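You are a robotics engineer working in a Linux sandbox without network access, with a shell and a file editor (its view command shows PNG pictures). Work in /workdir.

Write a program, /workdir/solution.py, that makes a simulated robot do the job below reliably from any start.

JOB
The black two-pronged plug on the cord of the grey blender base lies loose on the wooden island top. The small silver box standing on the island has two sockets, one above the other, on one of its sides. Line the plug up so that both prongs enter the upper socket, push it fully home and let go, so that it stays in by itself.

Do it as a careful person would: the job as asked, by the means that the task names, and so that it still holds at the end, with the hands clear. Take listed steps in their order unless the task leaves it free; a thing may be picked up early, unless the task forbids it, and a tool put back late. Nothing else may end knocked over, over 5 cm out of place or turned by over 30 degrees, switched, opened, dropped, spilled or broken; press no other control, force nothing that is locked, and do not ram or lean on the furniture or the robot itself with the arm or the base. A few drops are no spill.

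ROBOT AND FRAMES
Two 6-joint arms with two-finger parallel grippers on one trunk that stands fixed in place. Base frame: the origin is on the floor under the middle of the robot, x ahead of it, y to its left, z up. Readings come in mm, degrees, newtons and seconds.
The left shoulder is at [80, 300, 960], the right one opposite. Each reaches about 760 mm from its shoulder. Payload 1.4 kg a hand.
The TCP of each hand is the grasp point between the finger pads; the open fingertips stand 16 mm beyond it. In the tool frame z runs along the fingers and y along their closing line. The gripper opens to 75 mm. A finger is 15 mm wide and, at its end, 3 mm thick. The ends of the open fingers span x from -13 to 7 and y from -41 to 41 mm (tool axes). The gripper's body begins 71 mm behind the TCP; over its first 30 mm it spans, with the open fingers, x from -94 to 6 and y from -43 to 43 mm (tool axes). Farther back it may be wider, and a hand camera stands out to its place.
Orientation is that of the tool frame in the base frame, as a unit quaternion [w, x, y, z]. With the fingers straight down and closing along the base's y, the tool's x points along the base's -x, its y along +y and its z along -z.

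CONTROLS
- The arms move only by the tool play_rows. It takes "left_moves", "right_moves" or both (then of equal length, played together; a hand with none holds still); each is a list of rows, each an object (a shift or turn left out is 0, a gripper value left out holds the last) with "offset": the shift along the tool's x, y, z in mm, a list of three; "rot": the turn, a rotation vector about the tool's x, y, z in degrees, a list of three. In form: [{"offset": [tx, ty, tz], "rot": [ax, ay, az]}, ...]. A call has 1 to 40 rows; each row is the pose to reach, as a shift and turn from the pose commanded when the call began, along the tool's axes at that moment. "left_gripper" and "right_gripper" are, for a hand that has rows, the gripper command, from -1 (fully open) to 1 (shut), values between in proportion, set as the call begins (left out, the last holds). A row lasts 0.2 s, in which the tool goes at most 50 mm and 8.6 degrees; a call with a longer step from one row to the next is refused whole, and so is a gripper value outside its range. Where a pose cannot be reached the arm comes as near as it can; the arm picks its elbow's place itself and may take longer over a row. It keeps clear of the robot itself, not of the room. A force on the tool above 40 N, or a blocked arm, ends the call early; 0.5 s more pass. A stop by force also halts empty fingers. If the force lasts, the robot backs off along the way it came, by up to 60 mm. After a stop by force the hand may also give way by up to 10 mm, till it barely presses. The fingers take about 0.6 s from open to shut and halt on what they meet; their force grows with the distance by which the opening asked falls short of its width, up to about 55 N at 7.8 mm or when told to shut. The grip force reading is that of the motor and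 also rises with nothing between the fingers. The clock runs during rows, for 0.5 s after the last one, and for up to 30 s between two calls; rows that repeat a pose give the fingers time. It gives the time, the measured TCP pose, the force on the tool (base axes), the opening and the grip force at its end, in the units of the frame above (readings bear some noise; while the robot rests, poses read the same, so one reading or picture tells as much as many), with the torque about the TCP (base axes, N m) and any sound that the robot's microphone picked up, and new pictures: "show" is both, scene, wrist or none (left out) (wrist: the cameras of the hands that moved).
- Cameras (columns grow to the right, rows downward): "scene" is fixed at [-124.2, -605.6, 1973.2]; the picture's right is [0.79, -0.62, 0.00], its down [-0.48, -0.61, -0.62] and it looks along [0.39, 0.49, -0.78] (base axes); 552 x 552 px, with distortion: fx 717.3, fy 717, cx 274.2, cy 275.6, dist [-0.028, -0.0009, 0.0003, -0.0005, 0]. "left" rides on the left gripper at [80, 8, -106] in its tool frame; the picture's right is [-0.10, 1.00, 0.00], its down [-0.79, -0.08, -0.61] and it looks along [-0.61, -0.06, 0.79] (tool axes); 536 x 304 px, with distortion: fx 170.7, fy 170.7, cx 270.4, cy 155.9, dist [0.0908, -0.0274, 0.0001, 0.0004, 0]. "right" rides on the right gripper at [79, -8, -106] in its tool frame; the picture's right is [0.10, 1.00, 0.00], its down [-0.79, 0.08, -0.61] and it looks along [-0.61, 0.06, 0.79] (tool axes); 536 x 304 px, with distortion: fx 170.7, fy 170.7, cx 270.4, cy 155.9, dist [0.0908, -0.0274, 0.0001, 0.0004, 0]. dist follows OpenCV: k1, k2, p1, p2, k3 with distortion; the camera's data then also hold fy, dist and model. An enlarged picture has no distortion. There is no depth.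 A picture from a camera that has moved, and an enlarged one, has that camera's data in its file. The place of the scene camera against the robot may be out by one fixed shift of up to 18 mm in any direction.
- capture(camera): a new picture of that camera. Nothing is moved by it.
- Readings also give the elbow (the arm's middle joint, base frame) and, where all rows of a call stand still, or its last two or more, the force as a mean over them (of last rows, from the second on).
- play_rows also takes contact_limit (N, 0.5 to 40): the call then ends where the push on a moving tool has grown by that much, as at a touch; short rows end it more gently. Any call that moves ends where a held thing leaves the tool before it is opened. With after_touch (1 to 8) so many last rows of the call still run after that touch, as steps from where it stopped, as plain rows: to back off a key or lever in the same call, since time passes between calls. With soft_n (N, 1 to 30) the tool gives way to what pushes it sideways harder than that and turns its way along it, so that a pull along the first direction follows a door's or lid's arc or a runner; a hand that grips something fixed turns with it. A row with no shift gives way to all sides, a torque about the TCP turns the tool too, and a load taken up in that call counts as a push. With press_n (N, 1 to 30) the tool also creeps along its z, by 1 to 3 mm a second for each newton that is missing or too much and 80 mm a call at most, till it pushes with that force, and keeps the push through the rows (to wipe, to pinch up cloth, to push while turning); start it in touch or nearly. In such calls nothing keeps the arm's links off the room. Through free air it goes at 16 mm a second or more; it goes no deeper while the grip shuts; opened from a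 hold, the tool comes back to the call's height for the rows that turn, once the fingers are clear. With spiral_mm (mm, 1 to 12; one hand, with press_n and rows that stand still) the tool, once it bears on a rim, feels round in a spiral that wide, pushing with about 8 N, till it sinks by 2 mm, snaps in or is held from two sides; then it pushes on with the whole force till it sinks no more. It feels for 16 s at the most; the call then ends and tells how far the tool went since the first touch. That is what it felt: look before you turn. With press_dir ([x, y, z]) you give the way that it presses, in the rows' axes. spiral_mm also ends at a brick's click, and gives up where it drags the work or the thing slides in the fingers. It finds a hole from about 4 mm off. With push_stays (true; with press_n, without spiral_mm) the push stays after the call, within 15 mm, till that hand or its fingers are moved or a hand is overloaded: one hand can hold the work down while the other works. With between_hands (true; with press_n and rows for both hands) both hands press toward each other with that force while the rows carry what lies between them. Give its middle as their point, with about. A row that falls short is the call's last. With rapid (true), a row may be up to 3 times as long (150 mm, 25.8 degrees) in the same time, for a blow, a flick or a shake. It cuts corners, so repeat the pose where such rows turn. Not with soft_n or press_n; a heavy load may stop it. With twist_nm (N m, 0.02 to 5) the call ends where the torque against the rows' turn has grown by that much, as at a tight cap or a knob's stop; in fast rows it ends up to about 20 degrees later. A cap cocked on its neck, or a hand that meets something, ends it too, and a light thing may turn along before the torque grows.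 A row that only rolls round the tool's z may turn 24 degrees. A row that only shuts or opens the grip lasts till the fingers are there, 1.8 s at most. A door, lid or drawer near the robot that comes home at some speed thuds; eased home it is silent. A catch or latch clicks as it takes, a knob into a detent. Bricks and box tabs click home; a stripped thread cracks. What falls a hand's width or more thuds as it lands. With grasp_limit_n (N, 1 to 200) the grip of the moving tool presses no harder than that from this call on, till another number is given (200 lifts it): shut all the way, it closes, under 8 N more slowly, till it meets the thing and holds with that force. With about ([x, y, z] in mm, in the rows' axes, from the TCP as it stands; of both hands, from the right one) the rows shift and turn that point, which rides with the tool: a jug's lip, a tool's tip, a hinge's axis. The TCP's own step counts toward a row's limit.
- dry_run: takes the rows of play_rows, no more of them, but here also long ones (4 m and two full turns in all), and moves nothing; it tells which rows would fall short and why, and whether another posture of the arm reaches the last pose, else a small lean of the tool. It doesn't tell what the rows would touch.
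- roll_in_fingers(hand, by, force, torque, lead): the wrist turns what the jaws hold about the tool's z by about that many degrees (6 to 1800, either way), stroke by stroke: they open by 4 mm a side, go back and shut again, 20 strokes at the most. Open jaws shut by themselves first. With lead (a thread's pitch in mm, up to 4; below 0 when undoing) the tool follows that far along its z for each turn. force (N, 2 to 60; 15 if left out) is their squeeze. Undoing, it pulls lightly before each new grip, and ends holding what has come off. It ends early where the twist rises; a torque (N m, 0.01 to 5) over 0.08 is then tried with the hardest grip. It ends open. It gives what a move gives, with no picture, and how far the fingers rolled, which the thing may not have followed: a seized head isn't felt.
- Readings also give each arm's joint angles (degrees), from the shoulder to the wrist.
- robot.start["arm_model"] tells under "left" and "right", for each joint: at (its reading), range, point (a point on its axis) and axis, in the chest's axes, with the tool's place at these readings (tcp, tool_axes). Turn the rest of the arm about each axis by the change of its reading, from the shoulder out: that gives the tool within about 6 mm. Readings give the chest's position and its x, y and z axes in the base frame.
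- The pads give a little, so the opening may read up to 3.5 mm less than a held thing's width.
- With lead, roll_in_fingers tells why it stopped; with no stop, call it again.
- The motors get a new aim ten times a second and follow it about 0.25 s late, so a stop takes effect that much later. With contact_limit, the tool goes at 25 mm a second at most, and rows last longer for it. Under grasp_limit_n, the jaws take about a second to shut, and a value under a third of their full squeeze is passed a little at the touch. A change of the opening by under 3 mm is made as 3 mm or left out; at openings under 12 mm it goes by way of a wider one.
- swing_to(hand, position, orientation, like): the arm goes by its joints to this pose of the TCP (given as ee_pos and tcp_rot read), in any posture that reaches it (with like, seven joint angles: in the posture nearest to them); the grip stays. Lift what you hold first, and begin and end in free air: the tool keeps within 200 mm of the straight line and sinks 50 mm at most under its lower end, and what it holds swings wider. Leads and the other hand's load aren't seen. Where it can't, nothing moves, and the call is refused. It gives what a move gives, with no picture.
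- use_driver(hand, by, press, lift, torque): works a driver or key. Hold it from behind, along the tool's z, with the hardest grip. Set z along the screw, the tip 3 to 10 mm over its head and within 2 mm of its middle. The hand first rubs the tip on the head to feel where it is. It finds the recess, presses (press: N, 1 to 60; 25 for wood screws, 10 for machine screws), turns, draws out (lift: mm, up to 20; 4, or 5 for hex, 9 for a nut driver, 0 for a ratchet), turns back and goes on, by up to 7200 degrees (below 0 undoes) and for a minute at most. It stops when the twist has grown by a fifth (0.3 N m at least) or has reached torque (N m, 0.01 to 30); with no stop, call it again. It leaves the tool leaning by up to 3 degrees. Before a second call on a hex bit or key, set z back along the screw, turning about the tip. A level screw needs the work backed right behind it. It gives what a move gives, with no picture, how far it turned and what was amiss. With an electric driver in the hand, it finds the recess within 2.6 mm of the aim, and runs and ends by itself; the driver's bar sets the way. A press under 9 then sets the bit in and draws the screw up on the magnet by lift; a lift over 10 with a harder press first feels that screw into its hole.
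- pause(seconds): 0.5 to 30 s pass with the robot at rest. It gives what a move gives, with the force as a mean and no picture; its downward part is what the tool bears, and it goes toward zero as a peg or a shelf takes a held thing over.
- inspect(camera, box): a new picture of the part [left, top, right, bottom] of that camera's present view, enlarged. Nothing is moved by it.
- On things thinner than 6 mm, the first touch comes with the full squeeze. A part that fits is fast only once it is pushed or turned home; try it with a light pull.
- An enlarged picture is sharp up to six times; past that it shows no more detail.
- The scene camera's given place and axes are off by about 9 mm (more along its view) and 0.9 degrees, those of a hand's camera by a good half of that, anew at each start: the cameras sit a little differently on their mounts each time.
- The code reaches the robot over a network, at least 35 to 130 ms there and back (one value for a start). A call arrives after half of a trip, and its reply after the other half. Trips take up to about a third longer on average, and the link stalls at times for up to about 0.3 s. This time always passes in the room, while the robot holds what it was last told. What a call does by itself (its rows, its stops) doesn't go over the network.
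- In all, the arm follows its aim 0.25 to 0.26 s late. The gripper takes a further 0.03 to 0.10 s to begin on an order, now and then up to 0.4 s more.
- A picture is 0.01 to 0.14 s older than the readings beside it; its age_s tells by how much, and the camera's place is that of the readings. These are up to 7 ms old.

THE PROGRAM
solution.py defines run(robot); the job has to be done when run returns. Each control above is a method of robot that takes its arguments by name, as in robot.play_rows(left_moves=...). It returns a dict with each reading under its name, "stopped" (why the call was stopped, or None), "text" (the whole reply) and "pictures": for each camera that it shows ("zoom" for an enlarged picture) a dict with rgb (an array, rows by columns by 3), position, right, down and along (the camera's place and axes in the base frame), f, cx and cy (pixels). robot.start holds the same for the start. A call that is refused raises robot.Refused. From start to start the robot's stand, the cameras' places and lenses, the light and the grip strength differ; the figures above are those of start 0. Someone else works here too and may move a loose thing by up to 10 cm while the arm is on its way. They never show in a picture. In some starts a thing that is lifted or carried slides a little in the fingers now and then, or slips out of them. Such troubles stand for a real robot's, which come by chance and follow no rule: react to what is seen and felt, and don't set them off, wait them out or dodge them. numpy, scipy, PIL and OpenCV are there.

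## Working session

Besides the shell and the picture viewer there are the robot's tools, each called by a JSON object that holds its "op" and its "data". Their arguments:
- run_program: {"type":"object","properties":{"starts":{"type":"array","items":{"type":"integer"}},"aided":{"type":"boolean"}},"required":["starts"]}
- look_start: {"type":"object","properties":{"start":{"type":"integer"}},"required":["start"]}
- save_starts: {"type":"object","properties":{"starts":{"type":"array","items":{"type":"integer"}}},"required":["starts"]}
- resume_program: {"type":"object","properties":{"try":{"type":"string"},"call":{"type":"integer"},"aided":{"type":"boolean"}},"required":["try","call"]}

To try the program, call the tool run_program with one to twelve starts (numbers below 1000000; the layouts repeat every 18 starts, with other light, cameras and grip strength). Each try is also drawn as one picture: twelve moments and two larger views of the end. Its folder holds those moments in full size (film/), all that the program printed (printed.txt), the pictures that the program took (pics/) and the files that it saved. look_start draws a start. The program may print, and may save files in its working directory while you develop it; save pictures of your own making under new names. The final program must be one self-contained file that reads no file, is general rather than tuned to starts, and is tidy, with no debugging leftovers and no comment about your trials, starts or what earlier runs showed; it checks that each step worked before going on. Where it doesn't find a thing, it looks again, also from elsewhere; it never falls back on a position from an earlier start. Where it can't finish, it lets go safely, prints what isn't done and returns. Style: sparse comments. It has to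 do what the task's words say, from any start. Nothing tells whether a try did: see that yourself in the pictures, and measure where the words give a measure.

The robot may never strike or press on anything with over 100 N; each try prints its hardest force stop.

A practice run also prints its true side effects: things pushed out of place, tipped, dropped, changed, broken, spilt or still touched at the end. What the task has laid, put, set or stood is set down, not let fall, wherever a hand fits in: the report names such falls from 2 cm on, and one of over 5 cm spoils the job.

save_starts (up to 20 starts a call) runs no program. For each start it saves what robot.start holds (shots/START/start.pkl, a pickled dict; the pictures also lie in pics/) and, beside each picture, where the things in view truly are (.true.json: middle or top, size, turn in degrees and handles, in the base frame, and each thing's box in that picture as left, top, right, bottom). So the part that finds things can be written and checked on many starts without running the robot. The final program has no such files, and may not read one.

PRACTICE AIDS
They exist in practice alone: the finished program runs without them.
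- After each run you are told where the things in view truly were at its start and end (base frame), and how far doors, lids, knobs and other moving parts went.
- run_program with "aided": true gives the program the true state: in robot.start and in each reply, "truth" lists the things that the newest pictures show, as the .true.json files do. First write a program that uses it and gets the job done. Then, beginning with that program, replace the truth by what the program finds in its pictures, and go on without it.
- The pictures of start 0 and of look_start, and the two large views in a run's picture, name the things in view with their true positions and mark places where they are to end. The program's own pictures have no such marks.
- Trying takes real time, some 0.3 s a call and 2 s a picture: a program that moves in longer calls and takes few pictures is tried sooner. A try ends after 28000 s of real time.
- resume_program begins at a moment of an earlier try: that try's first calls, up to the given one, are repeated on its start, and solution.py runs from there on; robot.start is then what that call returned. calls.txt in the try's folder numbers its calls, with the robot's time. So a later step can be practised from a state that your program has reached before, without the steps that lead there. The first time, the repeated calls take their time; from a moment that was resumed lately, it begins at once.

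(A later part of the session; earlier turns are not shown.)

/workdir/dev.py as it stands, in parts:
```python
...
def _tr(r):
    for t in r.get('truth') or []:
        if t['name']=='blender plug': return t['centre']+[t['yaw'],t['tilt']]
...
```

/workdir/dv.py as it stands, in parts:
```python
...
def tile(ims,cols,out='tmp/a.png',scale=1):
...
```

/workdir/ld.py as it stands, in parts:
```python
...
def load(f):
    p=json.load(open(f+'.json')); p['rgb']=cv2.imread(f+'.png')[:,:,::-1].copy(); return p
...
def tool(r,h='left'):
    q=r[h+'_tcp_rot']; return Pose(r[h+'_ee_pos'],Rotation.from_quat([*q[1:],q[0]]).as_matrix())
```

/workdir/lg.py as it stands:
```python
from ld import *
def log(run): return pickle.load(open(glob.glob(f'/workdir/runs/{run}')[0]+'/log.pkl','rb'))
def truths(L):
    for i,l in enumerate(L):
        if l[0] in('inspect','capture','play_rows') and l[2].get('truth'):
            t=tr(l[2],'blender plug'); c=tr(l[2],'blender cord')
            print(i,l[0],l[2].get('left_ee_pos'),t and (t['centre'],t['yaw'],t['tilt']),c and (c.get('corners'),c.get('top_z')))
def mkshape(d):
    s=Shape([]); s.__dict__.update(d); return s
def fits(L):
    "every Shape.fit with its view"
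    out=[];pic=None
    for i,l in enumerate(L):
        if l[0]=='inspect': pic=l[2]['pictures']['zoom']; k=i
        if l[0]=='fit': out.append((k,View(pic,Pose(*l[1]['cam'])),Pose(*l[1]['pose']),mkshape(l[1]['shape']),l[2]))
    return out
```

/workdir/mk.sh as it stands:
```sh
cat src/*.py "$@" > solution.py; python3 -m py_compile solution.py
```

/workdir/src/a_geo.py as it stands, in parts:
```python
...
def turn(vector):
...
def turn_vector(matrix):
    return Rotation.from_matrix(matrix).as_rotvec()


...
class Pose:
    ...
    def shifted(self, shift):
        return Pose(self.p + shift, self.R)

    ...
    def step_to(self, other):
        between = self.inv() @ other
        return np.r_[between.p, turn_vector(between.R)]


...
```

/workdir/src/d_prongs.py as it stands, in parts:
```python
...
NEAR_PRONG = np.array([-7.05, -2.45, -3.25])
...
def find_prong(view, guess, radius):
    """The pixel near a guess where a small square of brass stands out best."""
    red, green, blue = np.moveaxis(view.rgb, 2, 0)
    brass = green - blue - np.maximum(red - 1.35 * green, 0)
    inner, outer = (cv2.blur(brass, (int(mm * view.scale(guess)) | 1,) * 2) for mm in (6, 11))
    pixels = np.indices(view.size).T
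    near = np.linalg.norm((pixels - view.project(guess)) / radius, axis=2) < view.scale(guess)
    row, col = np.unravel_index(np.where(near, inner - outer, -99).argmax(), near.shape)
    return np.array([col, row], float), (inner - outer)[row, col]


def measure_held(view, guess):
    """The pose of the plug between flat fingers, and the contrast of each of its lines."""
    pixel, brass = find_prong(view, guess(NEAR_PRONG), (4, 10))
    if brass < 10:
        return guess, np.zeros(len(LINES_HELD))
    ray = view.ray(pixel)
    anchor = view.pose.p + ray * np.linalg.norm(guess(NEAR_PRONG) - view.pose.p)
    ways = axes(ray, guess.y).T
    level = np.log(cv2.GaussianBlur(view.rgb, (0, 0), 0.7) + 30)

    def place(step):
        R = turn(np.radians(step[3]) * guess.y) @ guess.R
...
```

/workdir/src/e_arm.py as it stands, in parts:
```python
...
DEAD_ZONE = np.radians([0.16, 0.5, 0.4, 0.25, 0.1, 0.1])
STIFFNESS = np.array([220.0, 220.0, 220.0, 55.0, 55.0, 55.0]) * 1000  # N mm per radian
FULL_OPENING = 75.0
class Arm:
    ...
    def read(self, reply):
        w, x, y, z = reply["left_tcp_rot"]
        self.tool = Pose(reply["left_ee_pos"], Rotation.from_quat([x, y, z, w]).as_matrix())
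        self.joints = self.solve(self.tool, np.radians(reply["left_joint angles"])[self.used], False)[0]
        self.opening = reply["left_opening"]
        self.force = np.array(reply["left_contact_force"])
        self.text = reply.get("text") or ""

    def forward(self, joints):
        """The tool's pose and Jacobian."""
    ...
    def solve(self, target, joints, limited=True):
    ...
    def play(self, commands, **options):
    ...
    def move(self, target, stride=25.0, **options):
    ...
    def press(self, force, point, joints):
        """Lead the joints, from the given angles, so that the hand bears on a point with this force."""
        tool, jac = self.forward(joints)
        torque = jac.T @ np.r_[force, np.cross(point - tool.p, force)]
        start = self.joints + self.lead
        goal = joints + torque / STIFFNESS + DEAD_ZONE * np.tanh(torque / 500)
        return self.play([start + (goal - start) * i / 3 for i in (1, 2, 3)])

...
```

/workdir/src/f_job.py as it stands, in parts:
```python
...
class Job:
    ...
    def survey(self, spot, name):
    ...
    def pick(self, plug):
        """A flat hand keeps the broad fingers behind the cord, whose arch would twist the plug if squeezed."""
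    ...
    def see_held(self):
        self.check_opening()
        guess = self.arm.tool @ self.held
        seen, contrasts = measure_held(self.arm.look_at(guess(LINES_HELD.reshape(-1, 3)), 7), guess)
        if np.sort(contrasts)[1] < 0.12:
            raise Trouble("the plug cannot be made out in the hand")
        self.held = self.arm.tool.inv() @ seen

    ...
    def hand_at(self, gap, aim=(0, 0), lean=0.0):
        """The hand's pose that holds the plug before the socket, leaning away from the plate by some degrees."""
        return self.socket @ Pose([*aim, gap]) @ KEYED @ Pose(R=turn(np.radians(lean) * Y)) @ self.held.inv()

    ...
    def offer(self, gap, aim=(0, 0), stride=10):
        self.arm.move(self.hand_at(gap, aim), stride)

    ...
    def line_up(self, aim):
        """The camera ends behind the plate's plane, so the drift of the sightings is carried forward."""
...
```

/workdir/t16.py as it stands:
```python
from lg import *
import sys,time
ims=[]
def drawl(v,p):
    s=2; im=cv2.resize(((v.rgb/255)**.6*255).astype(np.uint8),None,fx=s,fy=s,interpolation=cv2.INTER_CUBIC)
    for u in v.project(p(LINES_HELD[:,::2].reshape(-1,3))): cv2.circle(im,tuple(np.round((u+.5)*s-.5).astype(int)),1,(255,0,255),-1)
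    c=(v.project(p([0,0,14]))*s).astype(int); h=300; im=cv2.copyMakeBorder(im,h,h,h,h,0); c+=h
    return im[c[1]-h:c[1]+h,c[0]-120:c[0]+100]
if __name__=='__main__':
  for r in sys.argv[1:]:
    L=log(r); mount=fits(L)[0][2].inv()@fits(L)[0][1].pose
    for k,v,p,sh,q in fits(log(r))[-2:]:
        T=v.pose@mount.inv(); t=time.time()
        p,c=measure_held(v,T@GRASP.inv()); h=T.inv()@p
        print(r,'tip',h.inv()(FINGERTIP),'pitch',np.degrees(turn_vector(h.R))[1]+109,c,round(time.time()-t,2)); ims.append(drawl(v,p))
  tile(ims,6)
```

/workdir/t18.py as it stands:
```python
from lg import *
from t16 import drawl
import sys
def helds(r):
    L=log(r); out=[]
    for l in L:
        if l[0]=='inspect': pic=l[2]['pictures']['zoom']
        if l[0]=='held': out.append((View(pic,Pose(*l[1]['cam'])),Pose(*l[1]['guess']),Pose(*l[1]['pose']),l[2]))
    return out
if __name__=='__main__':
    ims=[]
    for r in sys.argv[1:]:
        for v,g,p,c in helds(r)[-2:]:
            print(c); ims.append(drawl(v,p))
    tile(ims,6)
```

```bash
cd /workdir && python3 - <<'E'
import re
s=open('src/d_prongs.py').read()
s=s.replace('''    red, green, blue = np.moveaxis(view.rgb, 2, 0)
    brass = green - blue - np.maximum(red - 1.35 * green, 0)
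''','''    red, green, blue = np.moveaxis(np.log(cv2.GaussianBlur(view.rgb, (0, 0), 1.0) + 2), 2, 0)
    brass = np.exp(-((red - green - 0.15) / 0.12) ** 2 - ((green - blue - 0.61) / 0.2) ** 2)
''').replace('if brass < 10:','if brass < 0.15:')
open('src/d_prongs.py','w').write(s)
s=open('src/e_arm.py').read()
s=s.replace('[220.0, 220.0, 220.0, 55.0, 55.0, 55.0]','[80.0, 80.0, 80.0, 10.0, 10.0, 10.0]')
open('src/e_arm.py','w').write(s)
E
cat > t21.py <<'E'
from t18 import *
import glob,os,time
ims=[]
for pat in sys.argv[1:]:
  for d in sorted(glob.glob('runs/'+pat)):
    r=os.path.basename(d)
    for v,g,p,c in helds(r):
        px,b=find_prong(v,g(NEAR_PRONG),(4,10)); q,c2=measure_held(v,g)
        print(r,round(b,2),np.round(c2,2),np.round(p.step_to(q)*[1,1,1,57,57,57],1)[[0,1,2,4]])
        if np.sort(c2)[1]<.2: ims.append(drawl(v,q))
if ims: tile(ims[:12],6,scale=.8)
E
python3 t21.py '01[789]*'
```

```text
017_start0 0.5 [0.4  0.67 0.74 0.19 0.2  1.3  0.32] [-4.   0.2 -0.8  0. ]
017_start0 0.28 [0.03 0.75 0.03 1.11 1.08 0.   0.  ] [ 7.1 -0.3 -0.2  0.1]
017_start1 0.51 [0.49 1.03 0.84 0.32 0.48 1.43 0.73] [-4.1  0.2 -0.7  0.1]
017_start1 0.56 [0.42 0.93 0.83 0.59 0.89 0.81 1.08] [-4.   0.2 -0.7  0. ]
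017_start1 0.57 [0.29 0.88 0.63 0.69 1.15 0.71 0.9 ] [-4.1  0.2 -0.7  0.4]
017_start2 0.52 [0.11 0.31 0.4  0.51 0.74 1.59 0.61] [-4.1  0.2 -0.7 -0.3]
017_start2 0.59 [0.5  0.28 0.49 0.64 1.07 1.16 1.  ] [-4.1  0.2 -0.6 -0.3]
018_start0 0.45 [0.33 0.66 0.71 0.25 0.3  0.91 0.45] [-4.3  0.2 -0.9  0. ]
018_start0 0.5 [0.29 0.73 0.82 0.61 0.62 0.38 0.64] [-4.2  0.2 -0.9 -0.3]
018_start0 0.53 [0.33 0.56 0.72 0.58 0.78 0.05 0.65] [-4.1  0.2 -0.9 -0.4]
018_start0 0.56 [0.18 0.62 0.7  0.47 0.84 0.53 0.91] [-4.1  0.3 -0.8  0. ]
018_start0 0.56 [0.26 0.52 0.67 0.5  0.85 0.52 0.68] [-4.2  0.3 -0.8 -0.1]
018_start1 0.5 [0.54 0.93 0.93 0.22 0.46 1.31 0.53] [-4.3  0.2 -1.  -0.8]
018_start1 0.45 [0.52 1.01 1.   0.62 0.97 0.41 0.51] [-4.2  0.2 -0.8 -0.1]
018_start1 0.51 [0.3  0.87 0.76 0.93 1.23 0.18 0.86] [-4.1  0.2 -0.7  0.1]
018_start1 0.56 [0.2  0.82 0.67 0.63 0.94 0.64 1.02] [-4.1  0.2 -0.8  0.1]
018_start1 0.56 [0.25 0.77 0.67 0.77 0.86 0.62 0.75] [-4.2  0.2 -0.8  0.1]
018_start1 0.56 [0.29 0.62 0.67 0.76 1.17 0.57 0.69] [-4.1  0.2 -0.8 -0.3]
018_start1 0.57 [0.34 0.51 0.68 0.7  1.22 0.65 0.67] [-4.1  0.2 -0.8 -0.1]
018_start1 0.57 [0.36 0.53 0.68 0.66 1.21 0.62 0.63] [-4.1  0.2 -0.8 -0.1]
018_start1 0.57 [0.36 0.51 0.72 0.51 1.25 0.64 0.64] [-4.  -0.1 -0.8 -0.5]
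018_start1 0.56 [0.38 0.46 0.71 0.55 1.25 0.6  0.68] [-4.1  0.2 -0.8 -0.4]
018_start1 0.56 [0.36 0.48 0.75 0.47 1.28 0.67 0.69] [-4.2  0.2 -0.8 -0.4]
018_start1 0.56 [0.2  0.71 0.68 0.69 1.29 0.65 0.55] [-4.3  0.5 -0.8 -0.1]
018_start2 0.51 [0.1  0.19 0.36 0.8  1.04 1.43 0.61] [-4.   0.3 -0.7  0.1]
018_start2 0.5 [0.37 0.5  0.43 0.87 1.15 0.96 0.39] [-3.9  0.2 -0.6  0. ]
018_start2 0.55 [0.51 0.34 0.38 1.1  1.37 0.28 0.84] [-4.   0.2 -0.7  0. ]
018_start2 0.58 [0.38 0.67 0.38 0.91 1.21 1.   1.2 ] [-3.8  0.2 -0.8 -0.1]
018_start2 0.59 [0.22 0.66 0.55 0.75 1.23 0.72 1.09] [-4.   0.2 -1.   0. ]
018_start2 0.56 [0.21 0.48 0.4  0.98 1.36 0.83 1.03] [-4.   0.3 -1.   0. ]
018_start2 0.55 [0.21 0.51 0.39 1.01 1.36 0.86 0.99] [-4.1  0.3 -1.1  0.1]
018_start2 0.57 [0.23 0.39 0.38 1.   1.32 0.88 1.  ] [-4.1  0.3 -1.1  0.1]
018_start2 0.29 [0.28 0.06 0.45 1.59 0.84 0.48 0.  ] [ 5.8 -0.7 -0.9  1.7]
018_start2 0.28 [0.32 0.32 0.06 1.26 1.52 0.01 0.01] [-3.6  0.2 -0.5 -0.1]
018_start2 0.28 [0.33 0.37 0.06 1.29 1.53 0.01 0.01] [-4.1  0.3 -0.6  0. ]
018_start2 0.25 [0.31 0.34 0.05 1.31 1.52 0.01 0.03] [-4.1  0.3 -0.5  0. ]
019_start0 0.47 [0.32 0.69 0.7  0.32 0.34 1.06 0.53] [ 0.1 -0.   0.   0. ]
019_start0 0.56 [0.16 0.53 0.65 0.48 0.75 0.42 0.77] [-0.   0.   0.   0.1]
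019_start0 0.55 [0.22 0.36 0.5  0.52 0.94 0.09 0.6 ] [-0.1  0.  -0.1 -0.1]
019_start0 0.55 [0.14 0.35 0.51 0.64 0.9  0.15 0.67] [-3.7 -5.4  3.2  3.6]
019_start1 0.52 [0.53 0.82 0.83 0.38 0.5  1.2  0.47] [ 0.1 -0.  -0.  -0.3]
019_start1 0.57 [0.4  0.84 0.72 0.61 0.78 0.61 0.69] [-0.1  0.  -0.   0.3]
019_start1 0.52 [0.4  0.31 0.45 0.68 0.82 0.03 0.62] [ 0.  -0.   0.   0.1]
019_start1 0.54 [0.2  0.67 0.52 0.6  1.15 0.23 0.36] [-0.1 -0.  -0.   0.3]
019_start1 0.57 [0.21 0.7  0.71 0.43 0.95 0.29 0.64] [0. 0. 0. 0.]
019_start1 0.58 [0.13 0.8  0.65 0.52 0.97 0.47 0.51] [ 0.1 -0.   0.  -0.1]
019_start1 0.57 [0.45 0.57 0.55 0.51 1.23 0.29 0.66] [0. 0. 0. 0.]
019_start1 0.57 [0.47 0.48 0.59 0.44 1.14 0.4  0.77] [ 0.  -0.   0.   0.1]
019_start1 0.58 [0.4  0.58 0.74 0.29 1.23 0.4  0.78] [-0.1 -0.  -0.   0. ]
019_start1 0.59 [0.39 0.61 0.66 0.53 0.88 0.49 0.89] [ 0.8 -3.8  3.2 -2.4]
019_start3 0.41 [0.22 0.52 0.33 0.37 0.73 1.49 0.65] [-0.  -0.  -0.1 -0.4]
019_start3 0.48 [0.12 0.62 0.39 1.01 0.92 0.4  0.79] [-0.1  0.  -0.   0.1]
019_start3 0.51 [0.49 0.57 0.46 0.65 1.12 0.   0.59] [ 0.3 -0.  -0.  -0.5]
019_start3 0.49 [0.5  0.51 0.38 0.76 1.27 0.11 0.73] [ 0. -0. -0.  0.]
019_start3 0.44 [0.54 0.54 0.5  0.45 1.27 0.2  0.75] [ 0. -0. -0.  0.]
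019_start3 0.45 [0.48 0.64 0.46 0.62 1.1  0.31 0.78] [-1.9 -2.   6.6 -3.1]
```

```bash
cd /workdir && cat > x4.py <<'E'

def _run(robot):
    job=Job(robot); arm=job.arm
    arm.move(arm.tool.shifted(90*Z))
    job.socket=job.survey(job.spot_socket,"socket")
    job.pick(job.survey(job.spot_plug,"plug"))
    job.offer(100,stride=15); job.see_held()
    job.line_up((0,0))
    robot.capture(camera='scene')
    sx=[t for t in robot.last['truth'] if 'upper' in t['name']] or [t for t in robot.start['truth'] if 'upper' in t['name']]
    seat=np.array([sx[0]['centre'][0],-55,989.])
    T=lambda: np.array(_tr(robot.last)[:3])-seat
    Rd=lambda: arm.tool(job.held([0,0,18]))
    offs=[]
    R0=job.hand_at(0).R
    def go(p):
        off=np.mean(offs[-8:],0)
        tgt=Pose(arm.tool.p,R0); tgt=tgt.shifted(p-off-tgt(job.held([0,0,18])))
        arm.move(tgt,5); offs.append(T()-Rd())
    offs.append(T()-Rd())
    rng=np.random.default_rng(1); out=[]
    for k in range(36):
        a,b=rng.uniform(-4.5,4.5,2)
        for g in 16,13,11,9.5,8.5: go(np.array([a,g,b]))
        off=np.mean(offs[-4:],0); rows=[]
        q0=arm.joints+arm.lead; q=arm.joints.copy(); P=arm.forward(q)[0]
        for i in range(1,22):
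            qq=arm.solve(P.shifted(-Y*i*0.8),q)[0]
            arm.play([q0+qq-q]); rows.append(np.r_[Rd()+off,T(),arm.force,_tr(robot.last)[3:],'snap' in arm.text])
            if arm.force[1]>9 or 'snap' in arm.text: break
        out.append(np.array(rows)); pickle.dump(out,open('map.pkl','wb'))
        arm.press(np.zeros(3),job.socket.p,arm.joints)
        arm.move(arm.tool.shifted(8*Y),2)
        if T()[1]<2.5: print('stuck',k); break
E
sh mk.sh dev.py x4.py
```

```text
(no output)
```

{"op": "run_program", "data": {"starts": [1], "aided": true}}

```text
start 1: the program ran to its end; ended at 1051 s after 1041 calls; force stops 0; side effects: blender plug is still touched; picture: runs/020_start1/film.png
truly, at the start (base frame, mm): blender plug middle [600.0, 100.0, 918.0], turned -179.0 degrees; island outlet upper socket middle [590.0, -76.0, 998.0], turned -180.0 degrees; wind-up timer middle [629.0, 372.0, 942.0], turned 20.0 degrees; timer dial middle [639.0, 345.0, 944.0], turned to 0.0 degrees (shut 0.0, open 300.0); thing middle [590.0, -130.0, 965.0], turned -180.0 degrees; blender cord middle [657.0, 57.0, 949.0]; blender middle [780.0, 150.0, 975.0], turned -180.0 degrees; blender drive middle [780.0, 150.0, 1046.0], turned to -0.0 degrees (shut 0.0, open 180.0)
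truly, at the end (base frame, mm): blender plug middle [590.0, -51.0, 988.0], turned 179.0 degrees; island outlet upper socket middle [590.0, -76.0, 998.0], turned -180.0 degrees; thing middle [590.0, -130.0, 965.0], turned -180.0 degrees; blender cord middle [666.0, 14.0, 971.0]; kitchen scale middle [820.0, -50.0, 909.0], turned 0.0 degrees; blender middle [780.0, 150.0, 975.0], turned -180.0 degrees; blender drive middle [780.0, 150.0, 1046.0], turned to -0.0 degrees (shut 0.0, open 180.0); kitchen scale tare button middle [875.0, -136.0, 919.0], slid to -0.0 (shut 0.0, open 2.0); timer dial middle [639.0, 345.0, 944.0], turned to 0.0 degrees (shut 0.0, open 300.0); wind-up timer middle [629.0, 372.0, 942.0], turned 20.0 degrees; steel mixing bowl middle [1000.0, -100.0, 938.0], turned 180.0 degrees
truly, parts that move: timer dial turns from 0 (shut) to 300 (open) degrees: 0 at the start, 0 to 0 on the way, 0 at the end; blender drive turns from 0 (shut) to 180 (open) degrees: -0 at the start, -0 to -0 on the way, -0 at the end; blender speed dial turns from 0 (shut) to 120 (open) degrees: 0 at the start, 0 to 0 on the way, 0 at the end; kitchen scale tare button slides from 0 (shut) to 2 (open) mm: -0 at the start, -0 to -0 on the way, -0 at the end
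```

```bash
cd /workdir && cat > t22.py <<'E'
import pickle,numpy as np,sys
np.set_printoptions(precision=1,suppress=True,linewidth=200)
out=pickle.load(open(f'runs/{sys.argv[1]}/map.pkl','rb'))
for k,r in enumerate(out):
    i=np.argmin(np.abs(r[:,1]-7)); j=np.argmin(np.abs(r[:,1]-4))
    print(k,'at7',r[i,[0,2]],'at4',r[j,[0,2]],'end read',r[-1,:3],'true',r[-1,3:6].astype(int),'F',r[-1,6:9],r[-1,9:11].astype(int),len(r),'SNAP' if r[-1,-1] else '')
E
python3 t22.py 020_start1
```

```text
0 at7 [0.9 7. ] at4 [0.3 6.4] end read [ 5.3 -0.6  6.5] true [6 0 6] F [-3.1  5.3 -0.2] [179  91] 21 
1 at7 [-2.4  7.4] at4 [-3.5  7.5] end read [ 2.1 -0.6  8.1] true [2 0 8] F [-4.2  4.3  0.2] [179  91] 21 
2 at7 [-3.2 -3.9] at4 [-2.8 -4.6] end read [ 1.  -0.5 -3.1] true [ 1  0 -3] F [-3.3  5.4  1.3] [179  91] 21 
3 at7 [4.3 3.5] at4 [4.1 4.6] end read [ 8.7 -0.6  4.3] true [9 0 4] F [-3.4  5.   1.2] [180  91] 21 
4 at7 [-0.1 -3.3] at4 [-0.4 -3.3] end read [ 1.   0.4 -0.3] true [1 2 0] F [-11.7   9.7   2.2] [180  91] 20 
5 at7 [3.4 1.4] at4 [3.  1.2] end read [ 7.  -0.5  1. ] true [8 0 1] F [-3.6  5.5  0.1] [179  90] 21 
6 at7 [-1.8  3. ] at4 [-2.2  3.3] end read [ 2.5 -0.7  3.1] true [3 0 3] F [-4.2  5.6  0.9] [179  91] 21 
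7 at7 [-1.2 -0.4] at4 [-2.3  0.6] end read [ 0.6  0.5 -0.1] true [1 2 0] F [-10.8   9.3   1.6] [179  91] 21 
8 at7 [-4.  -4.2] at4 [-4.9 -5.4] end read [-1.2 -0.5 -3.5] true [ 0  0 -4] F [-3.   5.2  1.1] [179  91] 21 
9 at7 [-2.8 -1.5] at4 [-2.6 -1.7] end read [ 2.  -0.7 -1.4] true [ 3  0 -2] F [-2.8  4.9 -0.1] [180  91] 21 
10 at7 [ 1.5 -2. ] at4 [ 2.6 -1.1] end read [ 1.3  0.7 -0.3] true [1 2 0] F [-11.9   9.7   1.2] [178  91] 14 
11 at7 [-1.5  3.1] at4 [-1.8  1.2] end read [ 1.8 -0.4  1.3] true [2 0 1] F [-4.3  5.7  0.6] [179  90] 21 
12 at7 [4.7 3.2] at4 [4.4 3.4] end read [ 9.4 -0.7  3.9] true [10  0  4] F [-6.6  7.1  1. ] [180  91] 21 
13 at7 [0.2 1.6] at4 [0.4 3.2] end read [ 5.6 -0.5  4.3] true [6 0 4] F [-4.1  4.5  1.4] [179  91] 21 
14 at7 [-4.2  4.1] at4 [-5.1  0.6] end read [-1.8 -0.4  0.1] true [-1  0  0] F [-3.8  4.8 -0.1] [179  90] 21 
15 at7 [ 0.2 -2.1] at4 [-0.  -1.3] end read [ 0.6  0.7 -0.2] true [1 2 0] F [-10.8   9.5   1.6] [180  91] 21 
16 at7 [1.6 4.3] at4 [1.6 5.4] end read [ 6.1 -0.9  5.5] true [7 0 5] F [-2.7  4.9  0.5] [179  91] 21 
17 at7 [1.  4.8] at4 [1.6 8.7] end read [ 4.9 -0.8 14.1] true [ 5  0 14] F [-4.4  5.2 -0.2] [179  91] 21 
18 at7 [-3.3  1.6] at4 [-3.1  1.8] end read [ 1.3 -0.6  3. ] true [2 0 3] F [-3.2  6.7  0.9] [179  91] 21 
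19 at7 [ 0.  -3.4] at4 [-0.2 -1.9] end read [ 5.2 -0.8 -2.4] true [ 6  0 -3] F [-2.7  3.9  0.1] [179  91] 21 
20 at7 [1.9 5.2] at4 [2.3 5.5] end read [ 7.1 -0.6  5.9] true [7 0 5] F [-4.   5.9 -0.1] [179  91] 21 
21 at7 [ 0.4 -1.4] at4 [ 1.  -0.8] end read [ 1.1  0.2 -0.4] true [1 2 0] F [-12.5  11.2   1.4] [179  91] 18 
22 at7 [3.1 0.3] at4 [4.5 2.9] end read [ 8.4 -0.8  2.3] true [9 0 2] F [-3.7  4.9  0.1] [179  91] 21 
23 at7 [0.3 1.5] at4 [0.1 4.1] end read [ 5.4 -0.7  4.5] true [6 0 5] F [-3.3  5.6  0.7] [179  91] 21 
24 at7 [-2.8  4.6] at4 [-3.1  4.5] end read [ 1.9 -0.6  3.7] true [2 0 3] F [-3.3  4.9  0.6] [179  91] 21 
25 at7 [1.7 2.4] at4 [1.4 4.1] end read [ 5.3 -0.8  5.1] true [6 0 5] F [-3.   4.1  0.2] [180  91] 21 
26 at7 [-2.9  4.3] at4 [-2.8  5.7] end read [ 1.8 -0.4  6. ] true [2 0 6] F [-4.8  5.4  0.3] [179  91] 21 
27 at7 [-2.7 -2.9] at4 [-2.2 -0.4] end read [0.7 0.7 0.1] true [1 2 0] F [-10.5   9.4   1. ] [179  91] 20 
28 at7 [3.6 3.8] at4 [4.1 5. ] end read [ 8.8 -0.5  6.9] true [9 0 7] F [-4.6  4.5  0. ] [179  91] 21 
29 at7 [ 1.9 -0.6] at4 [0.9 1.5] end read [ 4.2 -0.4  5.2] true [5 0 5] F [-3.4  4.7  0.6] [179  91] 21 
30 at7 [-1.1 -2.4] at4 [-1.4 -2.3] end read [ 2.6 -0.8 -2.2] true [ 3  0 -2] F [-3.9  5.6  1. ] [179  91] 21 
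31 at7 [1.9 0.3] at4 [1.3 0.8] end read [ 1.2  1.1 -0.1] true [1 2 0] F [-11.8  10.    0.6] [179  90] 17 
32 at7 [ 3.4 -0.4] at4 [4.4 1.4] end read [ 8.8 -0.6  3. ] true [9 0 3] F [-4.2  4.8 -0.1] [179  91] 21 
33 at7 [-1.8  4.4] at4 [-1.9  3.2] end read [ 2.9 -0.7  3.3] true [3 0 3] F [-4.5  4.8  0.3] [179  91] 21 
34 at7 [2.1 3.4] at4 [2.5 5.9] end read [ 7.7 -0.4  6.2] true [8 0 6] F [-3.   4.5  0.7] [179  91] 21 
35 at7 [-2.8  1.6] at4 [-2.6  1.6] end read [0.2 0.4 0.1] true [1 2 0] F [-6.9  6.4  1.2] [179  90] 21 
```

```bash
cd /workdir && python3 - <<'E'
import pickle,numpy as np
np.set_printoptions(precision=1,suppress=True,linewidth=200)
out=pickle.load(open('runs/020_start1/map.pkl','rb'))
for k in (4,7,10,31,35,27,15,21,9,11,14,19,30,18,5,8,2,29):
    r=out[k]; print(k,'ENG' if r[-1,4]>1 else '---',' '.join('%d,%d,%d'%tuple(x[3:6]) for x in r if x[4]<9))
E
```

```text
4 ENG 0,7,-4 0,7,-4 0,6,-4 0,5,-4 0,4,-3 0,4,-3 0,3,-3 0,3,-3 0,2,0 0,2,0 1,2,0 1,2,0 1,2,0 1,2,0 1,2,0 1,2,0 1,2,0 1,2,0 1,2,0 1,2,0
7 ENG -1,8,0 -1,8,0 -1,6,1 -2,5,1 -2,4,1 -2,3,1 -2,3,0 -2,2,1 -1,2,1 0,2,0 0,2,0 0,2,0 1,2,0 1,2,0 1,2,0 1,2,0 1,2,0 1,2,0 1,2,0 1,2,0 1,2,0
10 ENG 2,7,-2 3,6,-2 3,6,-2 2,4,-1 3,4,-1 1,2,0 1,2,0 1,2,0 1,2,0 1,2,0 1,2,0 1,2,0 1,2,0
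31 ENG 2,8,1 2,7,0 1,6,2 1,6,2 1,4,1 1,4,1 0,2,0 0,2,0 0,2,0 1,2,0 1,2,0 1,2,0 1,2,0 1,2,0 1,2,0 1,2,0 1,2,0
35 ENG -3,8,1 -3,7,2 -3,7,2 -3,6,2 -3,5,2 -3,4,2 -3,3,2 -3,2,1 -3,2,1 0,3,0 0,2,0 0,2,0 0,2,0 0,2,0 1,2,0 1,2,0 1,2,0 1,2,0 1,2,0 1,2,0
27 ENG -3,7,-3 -2,7,-2 -2,5,-3 -2,5,-2 -2,4,-1 -2,4,-1 -2,2,0 -2,2,0 0,3,0 0,3,0 0,2,0 0,2,0 0,2,0 1,2,0 1,2,0 1,2,0 1,2,0 1,2,0 1,2,0
15 ENG 0,8,-3 0,7,-3 0,7,-2 0,7,-2 0,5,-1 0,5,-2 0,3,0 0,3,0 0,2,0 0,2,0 1,2,0 1,2,0 1,2,0 1,2,0 1,2,0 1,2,0 1,2,0 1,2,0 1,2,0 1,2,0 1,2,0
21 ENG 1,8,-2 1,8,-1 0,7,-1 0,6,-1 0,5,0 1,4,-1 0,2,0 0,2,0 0,2,0 1,2,0 1,2,0 1,2,0 1,2,0 1,2,0 1,2,0 1,2,0 1,2,0 1,2,0
9 --- -2,8,-2 -2,8,-1 -3,7,-2 -3,7,-2 -2,5,-1 -3,4,-2 -2,4,-1 -3,3,-1 -3,3,-1 -2,1,-1 -2,1,-1 -2,1,-1 -1,0,-1 -1,0,-1 0,0,-1 0,0,-1 1,0,-1 1,0,-1 2,0,-1 2,0,-1 3,0,-2
11 --- 0,8,5 -1,8,5 -1,8,4 -1,7,3 -2,6,3 -2,5,3 -2,4,1 -2,3,2 -2,3,2 -2,2,2 -2,1,2 -2,1,2 -1,0,2 0,0,2 0,0,1 1,0,2 1,0,1 1,0,1 1,0,1 2,0,1 2,0,1
14 --- -4,8,5 -4,8,4 -4,7,4 -4,6,1 -5,5,1 -5,5,1 -5,4,0 -5,3,1 -5,2,0 -5,1,0 -5,1,0 -5,1,0 -5,1,0 -4,1,0 -4,1,0 -3,0,0 -2,0,0 -1,0,0 -1,0,0 -1,0,0 -1,0,0
19 --- 0,8,-4 0,7,-3 0,6,-2 0,6,-2 0,5,-2 0,3,-3 0,3,-3 0,2,-3 0,2,-3 1,2,-3 1,2,-2 1,2,-2 2,2,-2 3,2,-2 3,0,-3 3,0,-3 4,0,-3 4,0,-3 5,0,-3 6,0,-3 6,0,-3
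30 --- -1,8,-2 -1,6,-2 -1,6,-2 -1,5,-2 -1,5,-2 -1,3,-2 -1,3,-2 -1,2,-1 -1,2,-1 0,2,-2 1,2,-2 1,2,-2 1,2,-2 2,2,-2 2,2,-2 2,2,-2 2,2,-2 3,0,-2 3,0,-2 3,0,-2
18 --- -3,7,2 -3,7,2 -3,6,1 -3,6,1 -3,5,1 -3,4,2 -3,3,3 -3,2,3 -3,1,3 -3,1,3 -2,1,3 -2,1,3 -1,0,3 -1,0,3 0,0,3 0,0,3 1,0,3 1,0,3 1,0,3 1,0,3 2,0,3
5 --- 2,8,0 2,8,0 3,7,2 3,6,1 3,5,1 3,4,1 3,4,1 3,3,2 3,2,1 3,2,1 3,2,1 3,1,1 3,1,1 4,0,1 5,0,1 5,0,1 6,0,1 7,0,1 8,0,1 8,0,1 8,0,1
8 --- -4,8,-2 -4,8,-4 -4,7,-4 -5,6,-4 -5,6,-4 -5,5,-5 -5,3,-4 -5,3,-4 -5,2,-5 -4,2,-4 -4,1,-4 -4,1,-4 -4,1,-4 -3,1,-4 -3,0,-4 -2,0,-4 -1,0,-4 0,0,-4 -1,0,-4 0,0,-4
2 --- -2,8,-2 -2,8,-3 -3,6,-4 -3,6,-6 -3,5,-5 -3,4,-5 -4,3,-5 -3,3,-4 -4,2,-4 -4,1,-4 -3,1,-3 -3,1,-3 -2,0,-3 -2,0,-3 -2,0,-3 -2,0,-3 0,0,-3 0,0,-3 1,0,-3 1,0,-3
29 --- 3,8,-1 2,7,-1 1,6,-1 1,6,-1 1,5,-1 1,5,0 1,4,1 2,4,2 1,2,2 1,2,2 1,2,3 2,1,4 1,1,4 2,1,5 2,1,5 3,1,5 4,1,5 4,0,5 5,0,5 5,0,5
```

```bash
cd /workdir && python3 - <<'E'
import pickle,numpy as np
np.set_printoptions(precision=1,suppress=True,linewidth=200)
out=pickle.load(open('runs/020_start1/map.pkl','rb'))
for k in (4,35,19,30,9,11):
    r=out[k]; print(k)
    for x in r:
        if x[4]<5: print('   ',x[:3],x[3:6].astype(int),x[6:9],x[9:11].astype(int))
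E
```

```text
4
    [-0.4  4.  -3.3] [ 0  4 -3] [-3.2  3.4  0.8] [178  91]
    [-0.5  3.6 -3.5] [ 0  4 -3] [-2.7  3.4  0.7] [178  91]
    [-0.4  3.3 -3. ] [ 0  3 -3] [-3.1  3.   1.2] [178  91]
    [-0.4  3.2 -2.7] [ 0  3 -3] [-3.   3.6  1.2] [178  91]
    [ 0.2  2.  -0.2] [0 2 0] [-2.6  3.3  1.1] [178  91]
    [ 0.1  1.7 -0.3] [0 2 0] [-3.3  4.6  1.5] [178  91]
    [ 0.6  1.5 -0.1] [1 2 0] [-3.9  4.6  1.5] [179  91]
    [ 0.3  1.6 -0.1] [1 2 0] [-3.   4.4  2.3] [179  91]
    [ 0.4  1.4 -0.1] [1 2 0] [-5.5  5.5  1.7] [179  91]
    [ 0.5  1.2 -0.2] [1 2 0] [-7.2  6.8  0.9] [179  91]
    [ 0.5  1.2 -0.1] [1 2 0] [-7.1  6.3  1.1] [179  91]
    [ 0.6  0.9 -0.2] [1 2 0] [-7.7  6.4  1.5] [179  91]
    [ 0.7  0.8 -0.2] [1 2 0] [-7.1  7.2  1.3] [179  91]
    [ 0.8  0.7 -0.2] [1 2 0] [-7.9  7.8  1.5] [179  91]
    [ 0.7  0.6 -0.2] [1 2 0] [-7.9  7.5  1.1] [179  91]
    [ 1.   0.4 -0.3] [1 2 0] [-11.7   9.7   2.2] [180  91]
35
    [-2.6  4.   1.6] [-3  4  2] [-2.6  3.1  0.6] [178  91]
    [-2.9  3.1  2.3] [-3  3  2] [-3.2  3.1  0.5] [178  91]
    [-3.1  2.1  0.8] [-3  2  1] [-3.1  3.   0.3] [178  90]
    [-3.1  2.   0.8] [-3  2  1] [-1.9  3.   0.3] [178  90]
    [-0.5  2.9  0. ] [0 3 0] [-2.2  3.3 -0.1] [178  90]
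    [-0.5  1.7 -0.1] [0 2 0] [-2.2  2.4  0.8] [178  90]
    [-0.5  1.7 -0.1] [0 2 0] [-2.2  4.2  0.8] [178  90]
    [-0.3  1.1  0.2] [0 2 0] [-2.4  3.5  0.2] [178  90]
    [0.2 1.  0.2] [0 2 0] [-4.   3.9  1. ] [179  90]
    [0.2 0.7 0.2] [1 2 0] [-4.4  5.1  0.8] [179  90]
    [0.2 0.7 0.2] [1 2 0] [-3.9  5.1 -0.5] [179  90]
    [0.2 0.5 0.1] [1 2 0] [-5.7  6.5  0.3] [179  90]
    [0.2 0.5 0.1] [1 2 0] [-5.4  6.6  1.2] [179  90]
    [0.2 0.5 0.1] [1 2 0] [-6.5  6.8  1.1] [179  90]
    [0.2 0.4 0.1] [1 2 0] [-6.9  6.4  1.2] [179  90]
19
    [-0.6  3.  -3.2] [ 0  3 -3] [-2.5  2.7  0.8] [177  91]
    [-0.6  3.  -3.2] [ 0  3 -3] [-3.3  3.   0.6] [177  91]
    [-0.2  1.7 -2.8] [ 0  2 -3] [-4.   3.7  1.4] [177  91]
    [ 0.   1.7 -2.8] [ 0  2 -3] [-2.8  3.6  0.6] [178  91]
    [ 0.4  1.6 -2.4] [ 1  2 -3] [-3.1  3.3  1.2] [178  91]
    [ 1.2  1.4 -2.1] [ 1  2 -2] [-2.4  3.5  0.9] [178  91]
    [ 1.1  1.3 -2.1] [ 1  2 -2] [-3.6  4.2  0.4] [178  91]
    [ 1.4  1.1 -2. ] [ 2  2 -2] [-2.9  4.5  0. ] [178  91]
    [ 2.1  1.2 -1.9] [ 3  2 -2] [-3.9  4.   0.6] [179  91]
    [ 2.4 -0.4 -2.5] [ 3  0 -3] [-3.   3.9  0.5] [179  91]
    [ 2.8 -0.4 -2.6] [ 3  0 -3] [-4.9  4.8  0.3] [179  91]
    [ 3.4 -0.5 -2.4] [ 4  0 -3] [-3.6  4.2 -0.2] [179  91]
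    [ 3.3 -0.6 -2.4] [ 4  0 -3] [-3.8  4.6  0.5] [179  91]
    [ 4.8 -0.7 -2.4] [ 5  0 -3] [-3.4  4.3  1.5] [179  91]
    [ 5.3 -0.8 -2.4] [ 6  0 -3] [-4.1  4.2  0.8] [179  91]
    [ 5.2 -0.8 -2.4] [ 6  0 -3] [-2.7  3.9  0.1] [179  91]
30
    [-1.5  2.8 -1.6] [-1  3 -2] [-2.8  3.6  1.2] [178  91]
    [-1.4  2.6 -1.4] [-1  3 -2] [-3.6  3.5  0.2] [178  91]
    [-1.2  1.4 -1.4] [-1  2 -1] [-3.5  3.1  0.5] [178  91]
    [-1.1  1.5 -1.4] [-1  2 -1] [-1.9  4.   0.4] [178  91]
    [-0.5  1.3 -2.3] [ 0  2 -2] [-2.8  4.   0.9] [178  91]
    [ 0.5  1.  -2.5] [ 1  2 -2] [-3.4  4.4  0.3] [178  91]
    [ 0.5  1.  -2.4] [ 1  2 -2] [-4.   4.4  1.1] [178  91]
    [ 0.7  0.8 -2.2] [ 1  2 -2] [-3.4  4.6  0. ] [178  91]
    [ 1.4  0.8 -2.3] [ 2  2 -2] [-3.9  4.5  0.5] [179  91]
    [ 2.   0.6 -2.3] [ 2  2 -2] [-3.2  4.2  0.4] [179  91]
    [ 2.   0.6 -2.3] [ 2  2 -2] [-3.9  4.1 -0.2] [179  91]
    [ 2.   0.6 -2.2] [ 2  2 -2] [-4.7  4.3  1. ] [179  91]
    [ 2.4 -0.8 -2.1] [ 3  0 -2] [-3.5  3.8  0.5] [179  91]
    [ 2.5 -0.8 -2.1] [ 3  0 -2] [-4.   4.3  0.6] [179  91]
    [ 2.6 -0.8 -2.2] [ 3  0 -2] [-3.9  5.6  1. ] [179  91]
9
    [-2.6  4.  -1.7] [-3  4 -2] [-3.1  3.4  0.3] [178  91]
    [-2.5  3.8 -1.4] [-2  4 -1] [-3.2  3.   0.5] [178  91]
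    [-2.7  2.6 -0.8] [-3  3 -1] [-2.6  2.4  1.2] [178  91]
    [-2.7  2.5 -0.8] [-3  3 -1] [-3.5  3.6  0.2] [178  91]
    [-2.7  1.1 -1. ] [-2  1 -1] [-4.   3.8  0.6] [178  91]
    [-2.7  0.4 -0.5] [-2  1 -1] [-2.7  2.8  0.6] [178  91]
    [-2.   0.2 -1. ] [-2  1 -1] [-3.4  3.4  0.5] [178  91]
    [-1.1  0.1 -0.5] [-1  0 -1] [-3.6  3.1  0.6] [178  91]
    [-1.   0.1 -0.6] [-1  0 -1] [-3.   4.1  0.4] [178  91]
    [-0.9 -0.1 -0.6] [ 0  0 -1] [-3.3  3.6  0.2] [179  91]
    [-0.5 -0.3 -1.1] [ 0  0 -1] [-4.1  4.2 -0.6] [179  90]
    [-0.2 -0.2 -1.2] [ 1  0 -1] [-3.6  4.4 -0.1] [179  91]
    [ 0.6 -0.6 -1.2] [ 1  0 -1] [-2.9  4.4  0.7] [179  91]
    [ 1.8 -0.5 -1.4] [ 2  0 -1] [-3.4  3.5  0.5] [179  91]
    [ 1.8 -0.5 -1.4] [ 2  0 -1] [-3.4  5.1  0.9] [179  91]
    [ 2.  -0.7 -1.4] [ 3  0 -2] [-2.8  4.9 -0.1] [180  91]
11
    [-1.8  4.2  1.2] [-2  4  1] [-2.6  2.8  0.3] [178  91]
    [-2.   3.3  1.9] [-2  3  2] [-2.3  4.1  0. ] [178  91]
    [-2.   3.3  1.9] [-2  3  2] [-3.2  2.7  1.3] [178  91]
    [-2.2  2.   1.8] [-2  2  2] [-3.7  3.5 -0.4] [178  91]
    [-2.   0.4  1.5] [-2  1  2] [-4.4  4.4  1.5] [178  91]
    [-2.   0.3  1.6] [-2  1  2] [-3.2  4.8  0.5] [178  91]
    [-1.7  0.1  1.6] [-1  0  2] [-2.3  3.6  0.2] [178  90]
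    [-0.8  0.4  1.7] [0 0 2] [-3.   3.5  0.7] [178  90]
    [-0.8  0.3  1.3] [0 0 1] [-3.3  4.   0.8] [178  90]
    [0.4 0.1 1.7] [1 0 2] [-3.   4.1  0.2] [178  90]
    [0.9 0.1 1.6] [1 0 1] [ 0.3  1.8 -1.7] [179  90]
    [ 0.8 -0.   1.3] [1 0 1] [-2.7  3.8 -0.6] [179  90]
    [ 0.7 -0.1  1.3] [1 0 1] [-3.4  4.4  0.1] [179  90]
    [ 1.8 -0.3  1.3] [2 0 1] [-3.5  4.8  0.8] [179  90]
    [ 1.8 -0.4  1.3] [2 0 1] [-4.3  5.7  0.6] [179  90]
```

```bash
cd /workdir && cat > x4.py <<'E'

def _run(robot):
    job=Job(robot); arm=job.arm
    arm.move(arm.tool.shifted(90*Z))
    job.socket=job.survey(job.spot_socket,"socket")
    job.pick(job.survey(job.spot_plug,"plug"))
    job.offer(100,stride=15); job.see_held()
    job.line_up((0,0))
    robot.capture(camera='scene')
    sx=[t for t in robot.last['truth'] if 'upper' in t['name']] or [t for t in robot.start['truth'] if 'upper' in t['name']]
    seat=np.array([sx[0]['centre'][0],-55,989.])
    T=lambda: np.array(_tr(robot.last)[:3])-seat
    FT=lambda: [t for t in robot.last['truth'] if t['name']=='blender plug'][0]['foot_top_z']
    Rd=lambda: arm.tool(job.held([0,0,18]))
    offs=[]
    R00=job.hand_at(0).R
    def go(p,R0):
        off=np.mean(offs[-8:],0)
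        tgt=Pose(arm.tool.p,R0); tgt=tgt.shifted(p-off-tgt(job.held([0,0,18])))
        arm.move(tgt,5); offs.append(T()-Rd())
    offs.append(T()-Rd())
    rng=np.random.default_rng(2); out=[]
    for k in range(40):
        a,b=rng.uniform(-1.5,1.5,2)-[0,1]
        ang=np.zeros(3); ang[k%3]=rng.uniform(-9,9); ang[2]+=2
        R0=turn(np.radians(ang))@R00
        a+=-18*np.radians(ang[2]-2); b+=18*np.radians(ang[0])
        for g in 15,11,8.5,7,6: go(np.array([a,g,b]),R0)
        off=np.mean(offs[-4:],0); rows=[]
        q0=arm.joints+arm.lead; q=arm.joints.copy(); P=arm.forward(q)[0]
        for i in range(1,13):
            qq=arm.solve(P.shifted(-Y*i*1.0),q)[0]
            arm.play([q0+qq-q]); rows.append(np.r_[Rd()+off,T(),arm.force,_tr(robot.last)[3:],np.degrees(turn_vector(arm.tool.R@R00.T)),FT(),'snap' in arm.text])
            if arm.force[1]>9 or 'snap' in arm.text or T()[1]<0.5: break
        out.append(np.array(rows)); pickle.dump(out,open('map.pkl','wb'))
        arm.press(np.zeros(3),job.socket.p,arm.joints)
        arm.move(arm.tool.shifted(8*Y),2)
        if T()[1]<2.5: print('stuck',k); break
E
sh mk.sh dev.py x4.py
```

```text
(no output)
```

{"op": "run_program", "data": {"starts": [1], "aided": true}}

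```text
start 1: the program ran to its end; ended at 816 s after 794 calls; force stops 0; side effects: blender plug is still touched; picture: runs/021_start1/film.png
truly, at the start (base frame, mm): blender plug middle [600.0, 100.0, 918.0], turned -179.0 degrees; island outlet upper socket middle [590.0, -76.0, 998.0], turned -180.0 degrees; wind-up timer middle [629.0, 372.0, 942.0], turned 20.0 degrees; timer dial middle [639.0, 345.0, 944.0], turned to 0.0 degrees (shut 0.0, open 300.0); thing middle [590.0, -130.0, 965.0], turned -180.0 degrees; blender cord middle [657.0, 57.0, 949.0]; blender middle [780.0, 150.0, 975.0], turned -180.0 degrees; blender drive middle [780.0, 150.0, 1046.0], turned to -0.0 degrees (shut 0.0, open 180.0)
truly, at the end (base frame, mm): blender plug middle [588.0, -49.0, 980.0], turned -179.0 degrees; island outlet upper socket middle [590.0, -76.0, 998.0], turned -180.0 degrees; thing middle [590.0, -130.0, 965.0], turned -180.0 degrees; blender cord middle [664.0, 14.0, 967.0]; kitchen scale middle [820.0, -50.0, 909.0], turned 0.0 degrees; blender middle [780.0, 150.0, 975.0], turned 180.0 degrees; blender drive middle [780.0, 150.0, 1046.0], turned to 0.0 degrees (shut 0.0, open 180.0); kitchen scale tare button middle [875.0, -136.0, 919.0], slid to -0.0 (shut 0.0, open 2.0); timer dial middle [639.0, 345.0, 944.0], turned to 0.0 degrees (shut 0.0, open 300.0); wind-up timer middle [629.0, 372.0, 942.0], turned 20.0 degrees; steel mixing bowl middle [1000.0, -100.0, 938.0], turned 180.0 degrees
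truly, parts that move: timer dial turns from 0 (shut) to 300 (open) degrees: 0 at the start, 0 to 0 on the way, 0 at the end; blender drive turns from 0 (shut) to 180 (open) degrees: -0 at the start, -0 to -0 on the way, 0 at the end; blender speed dial turns from 0 (shut) to 120 (open) degrees: 0 at the start, 0 to 0 on the way, 0 at the end; kitchen scale tare button slides from 0 (shut) to 2 (open) mm: -0 at the start, -0 to -0 on the way, -0 at the end
```

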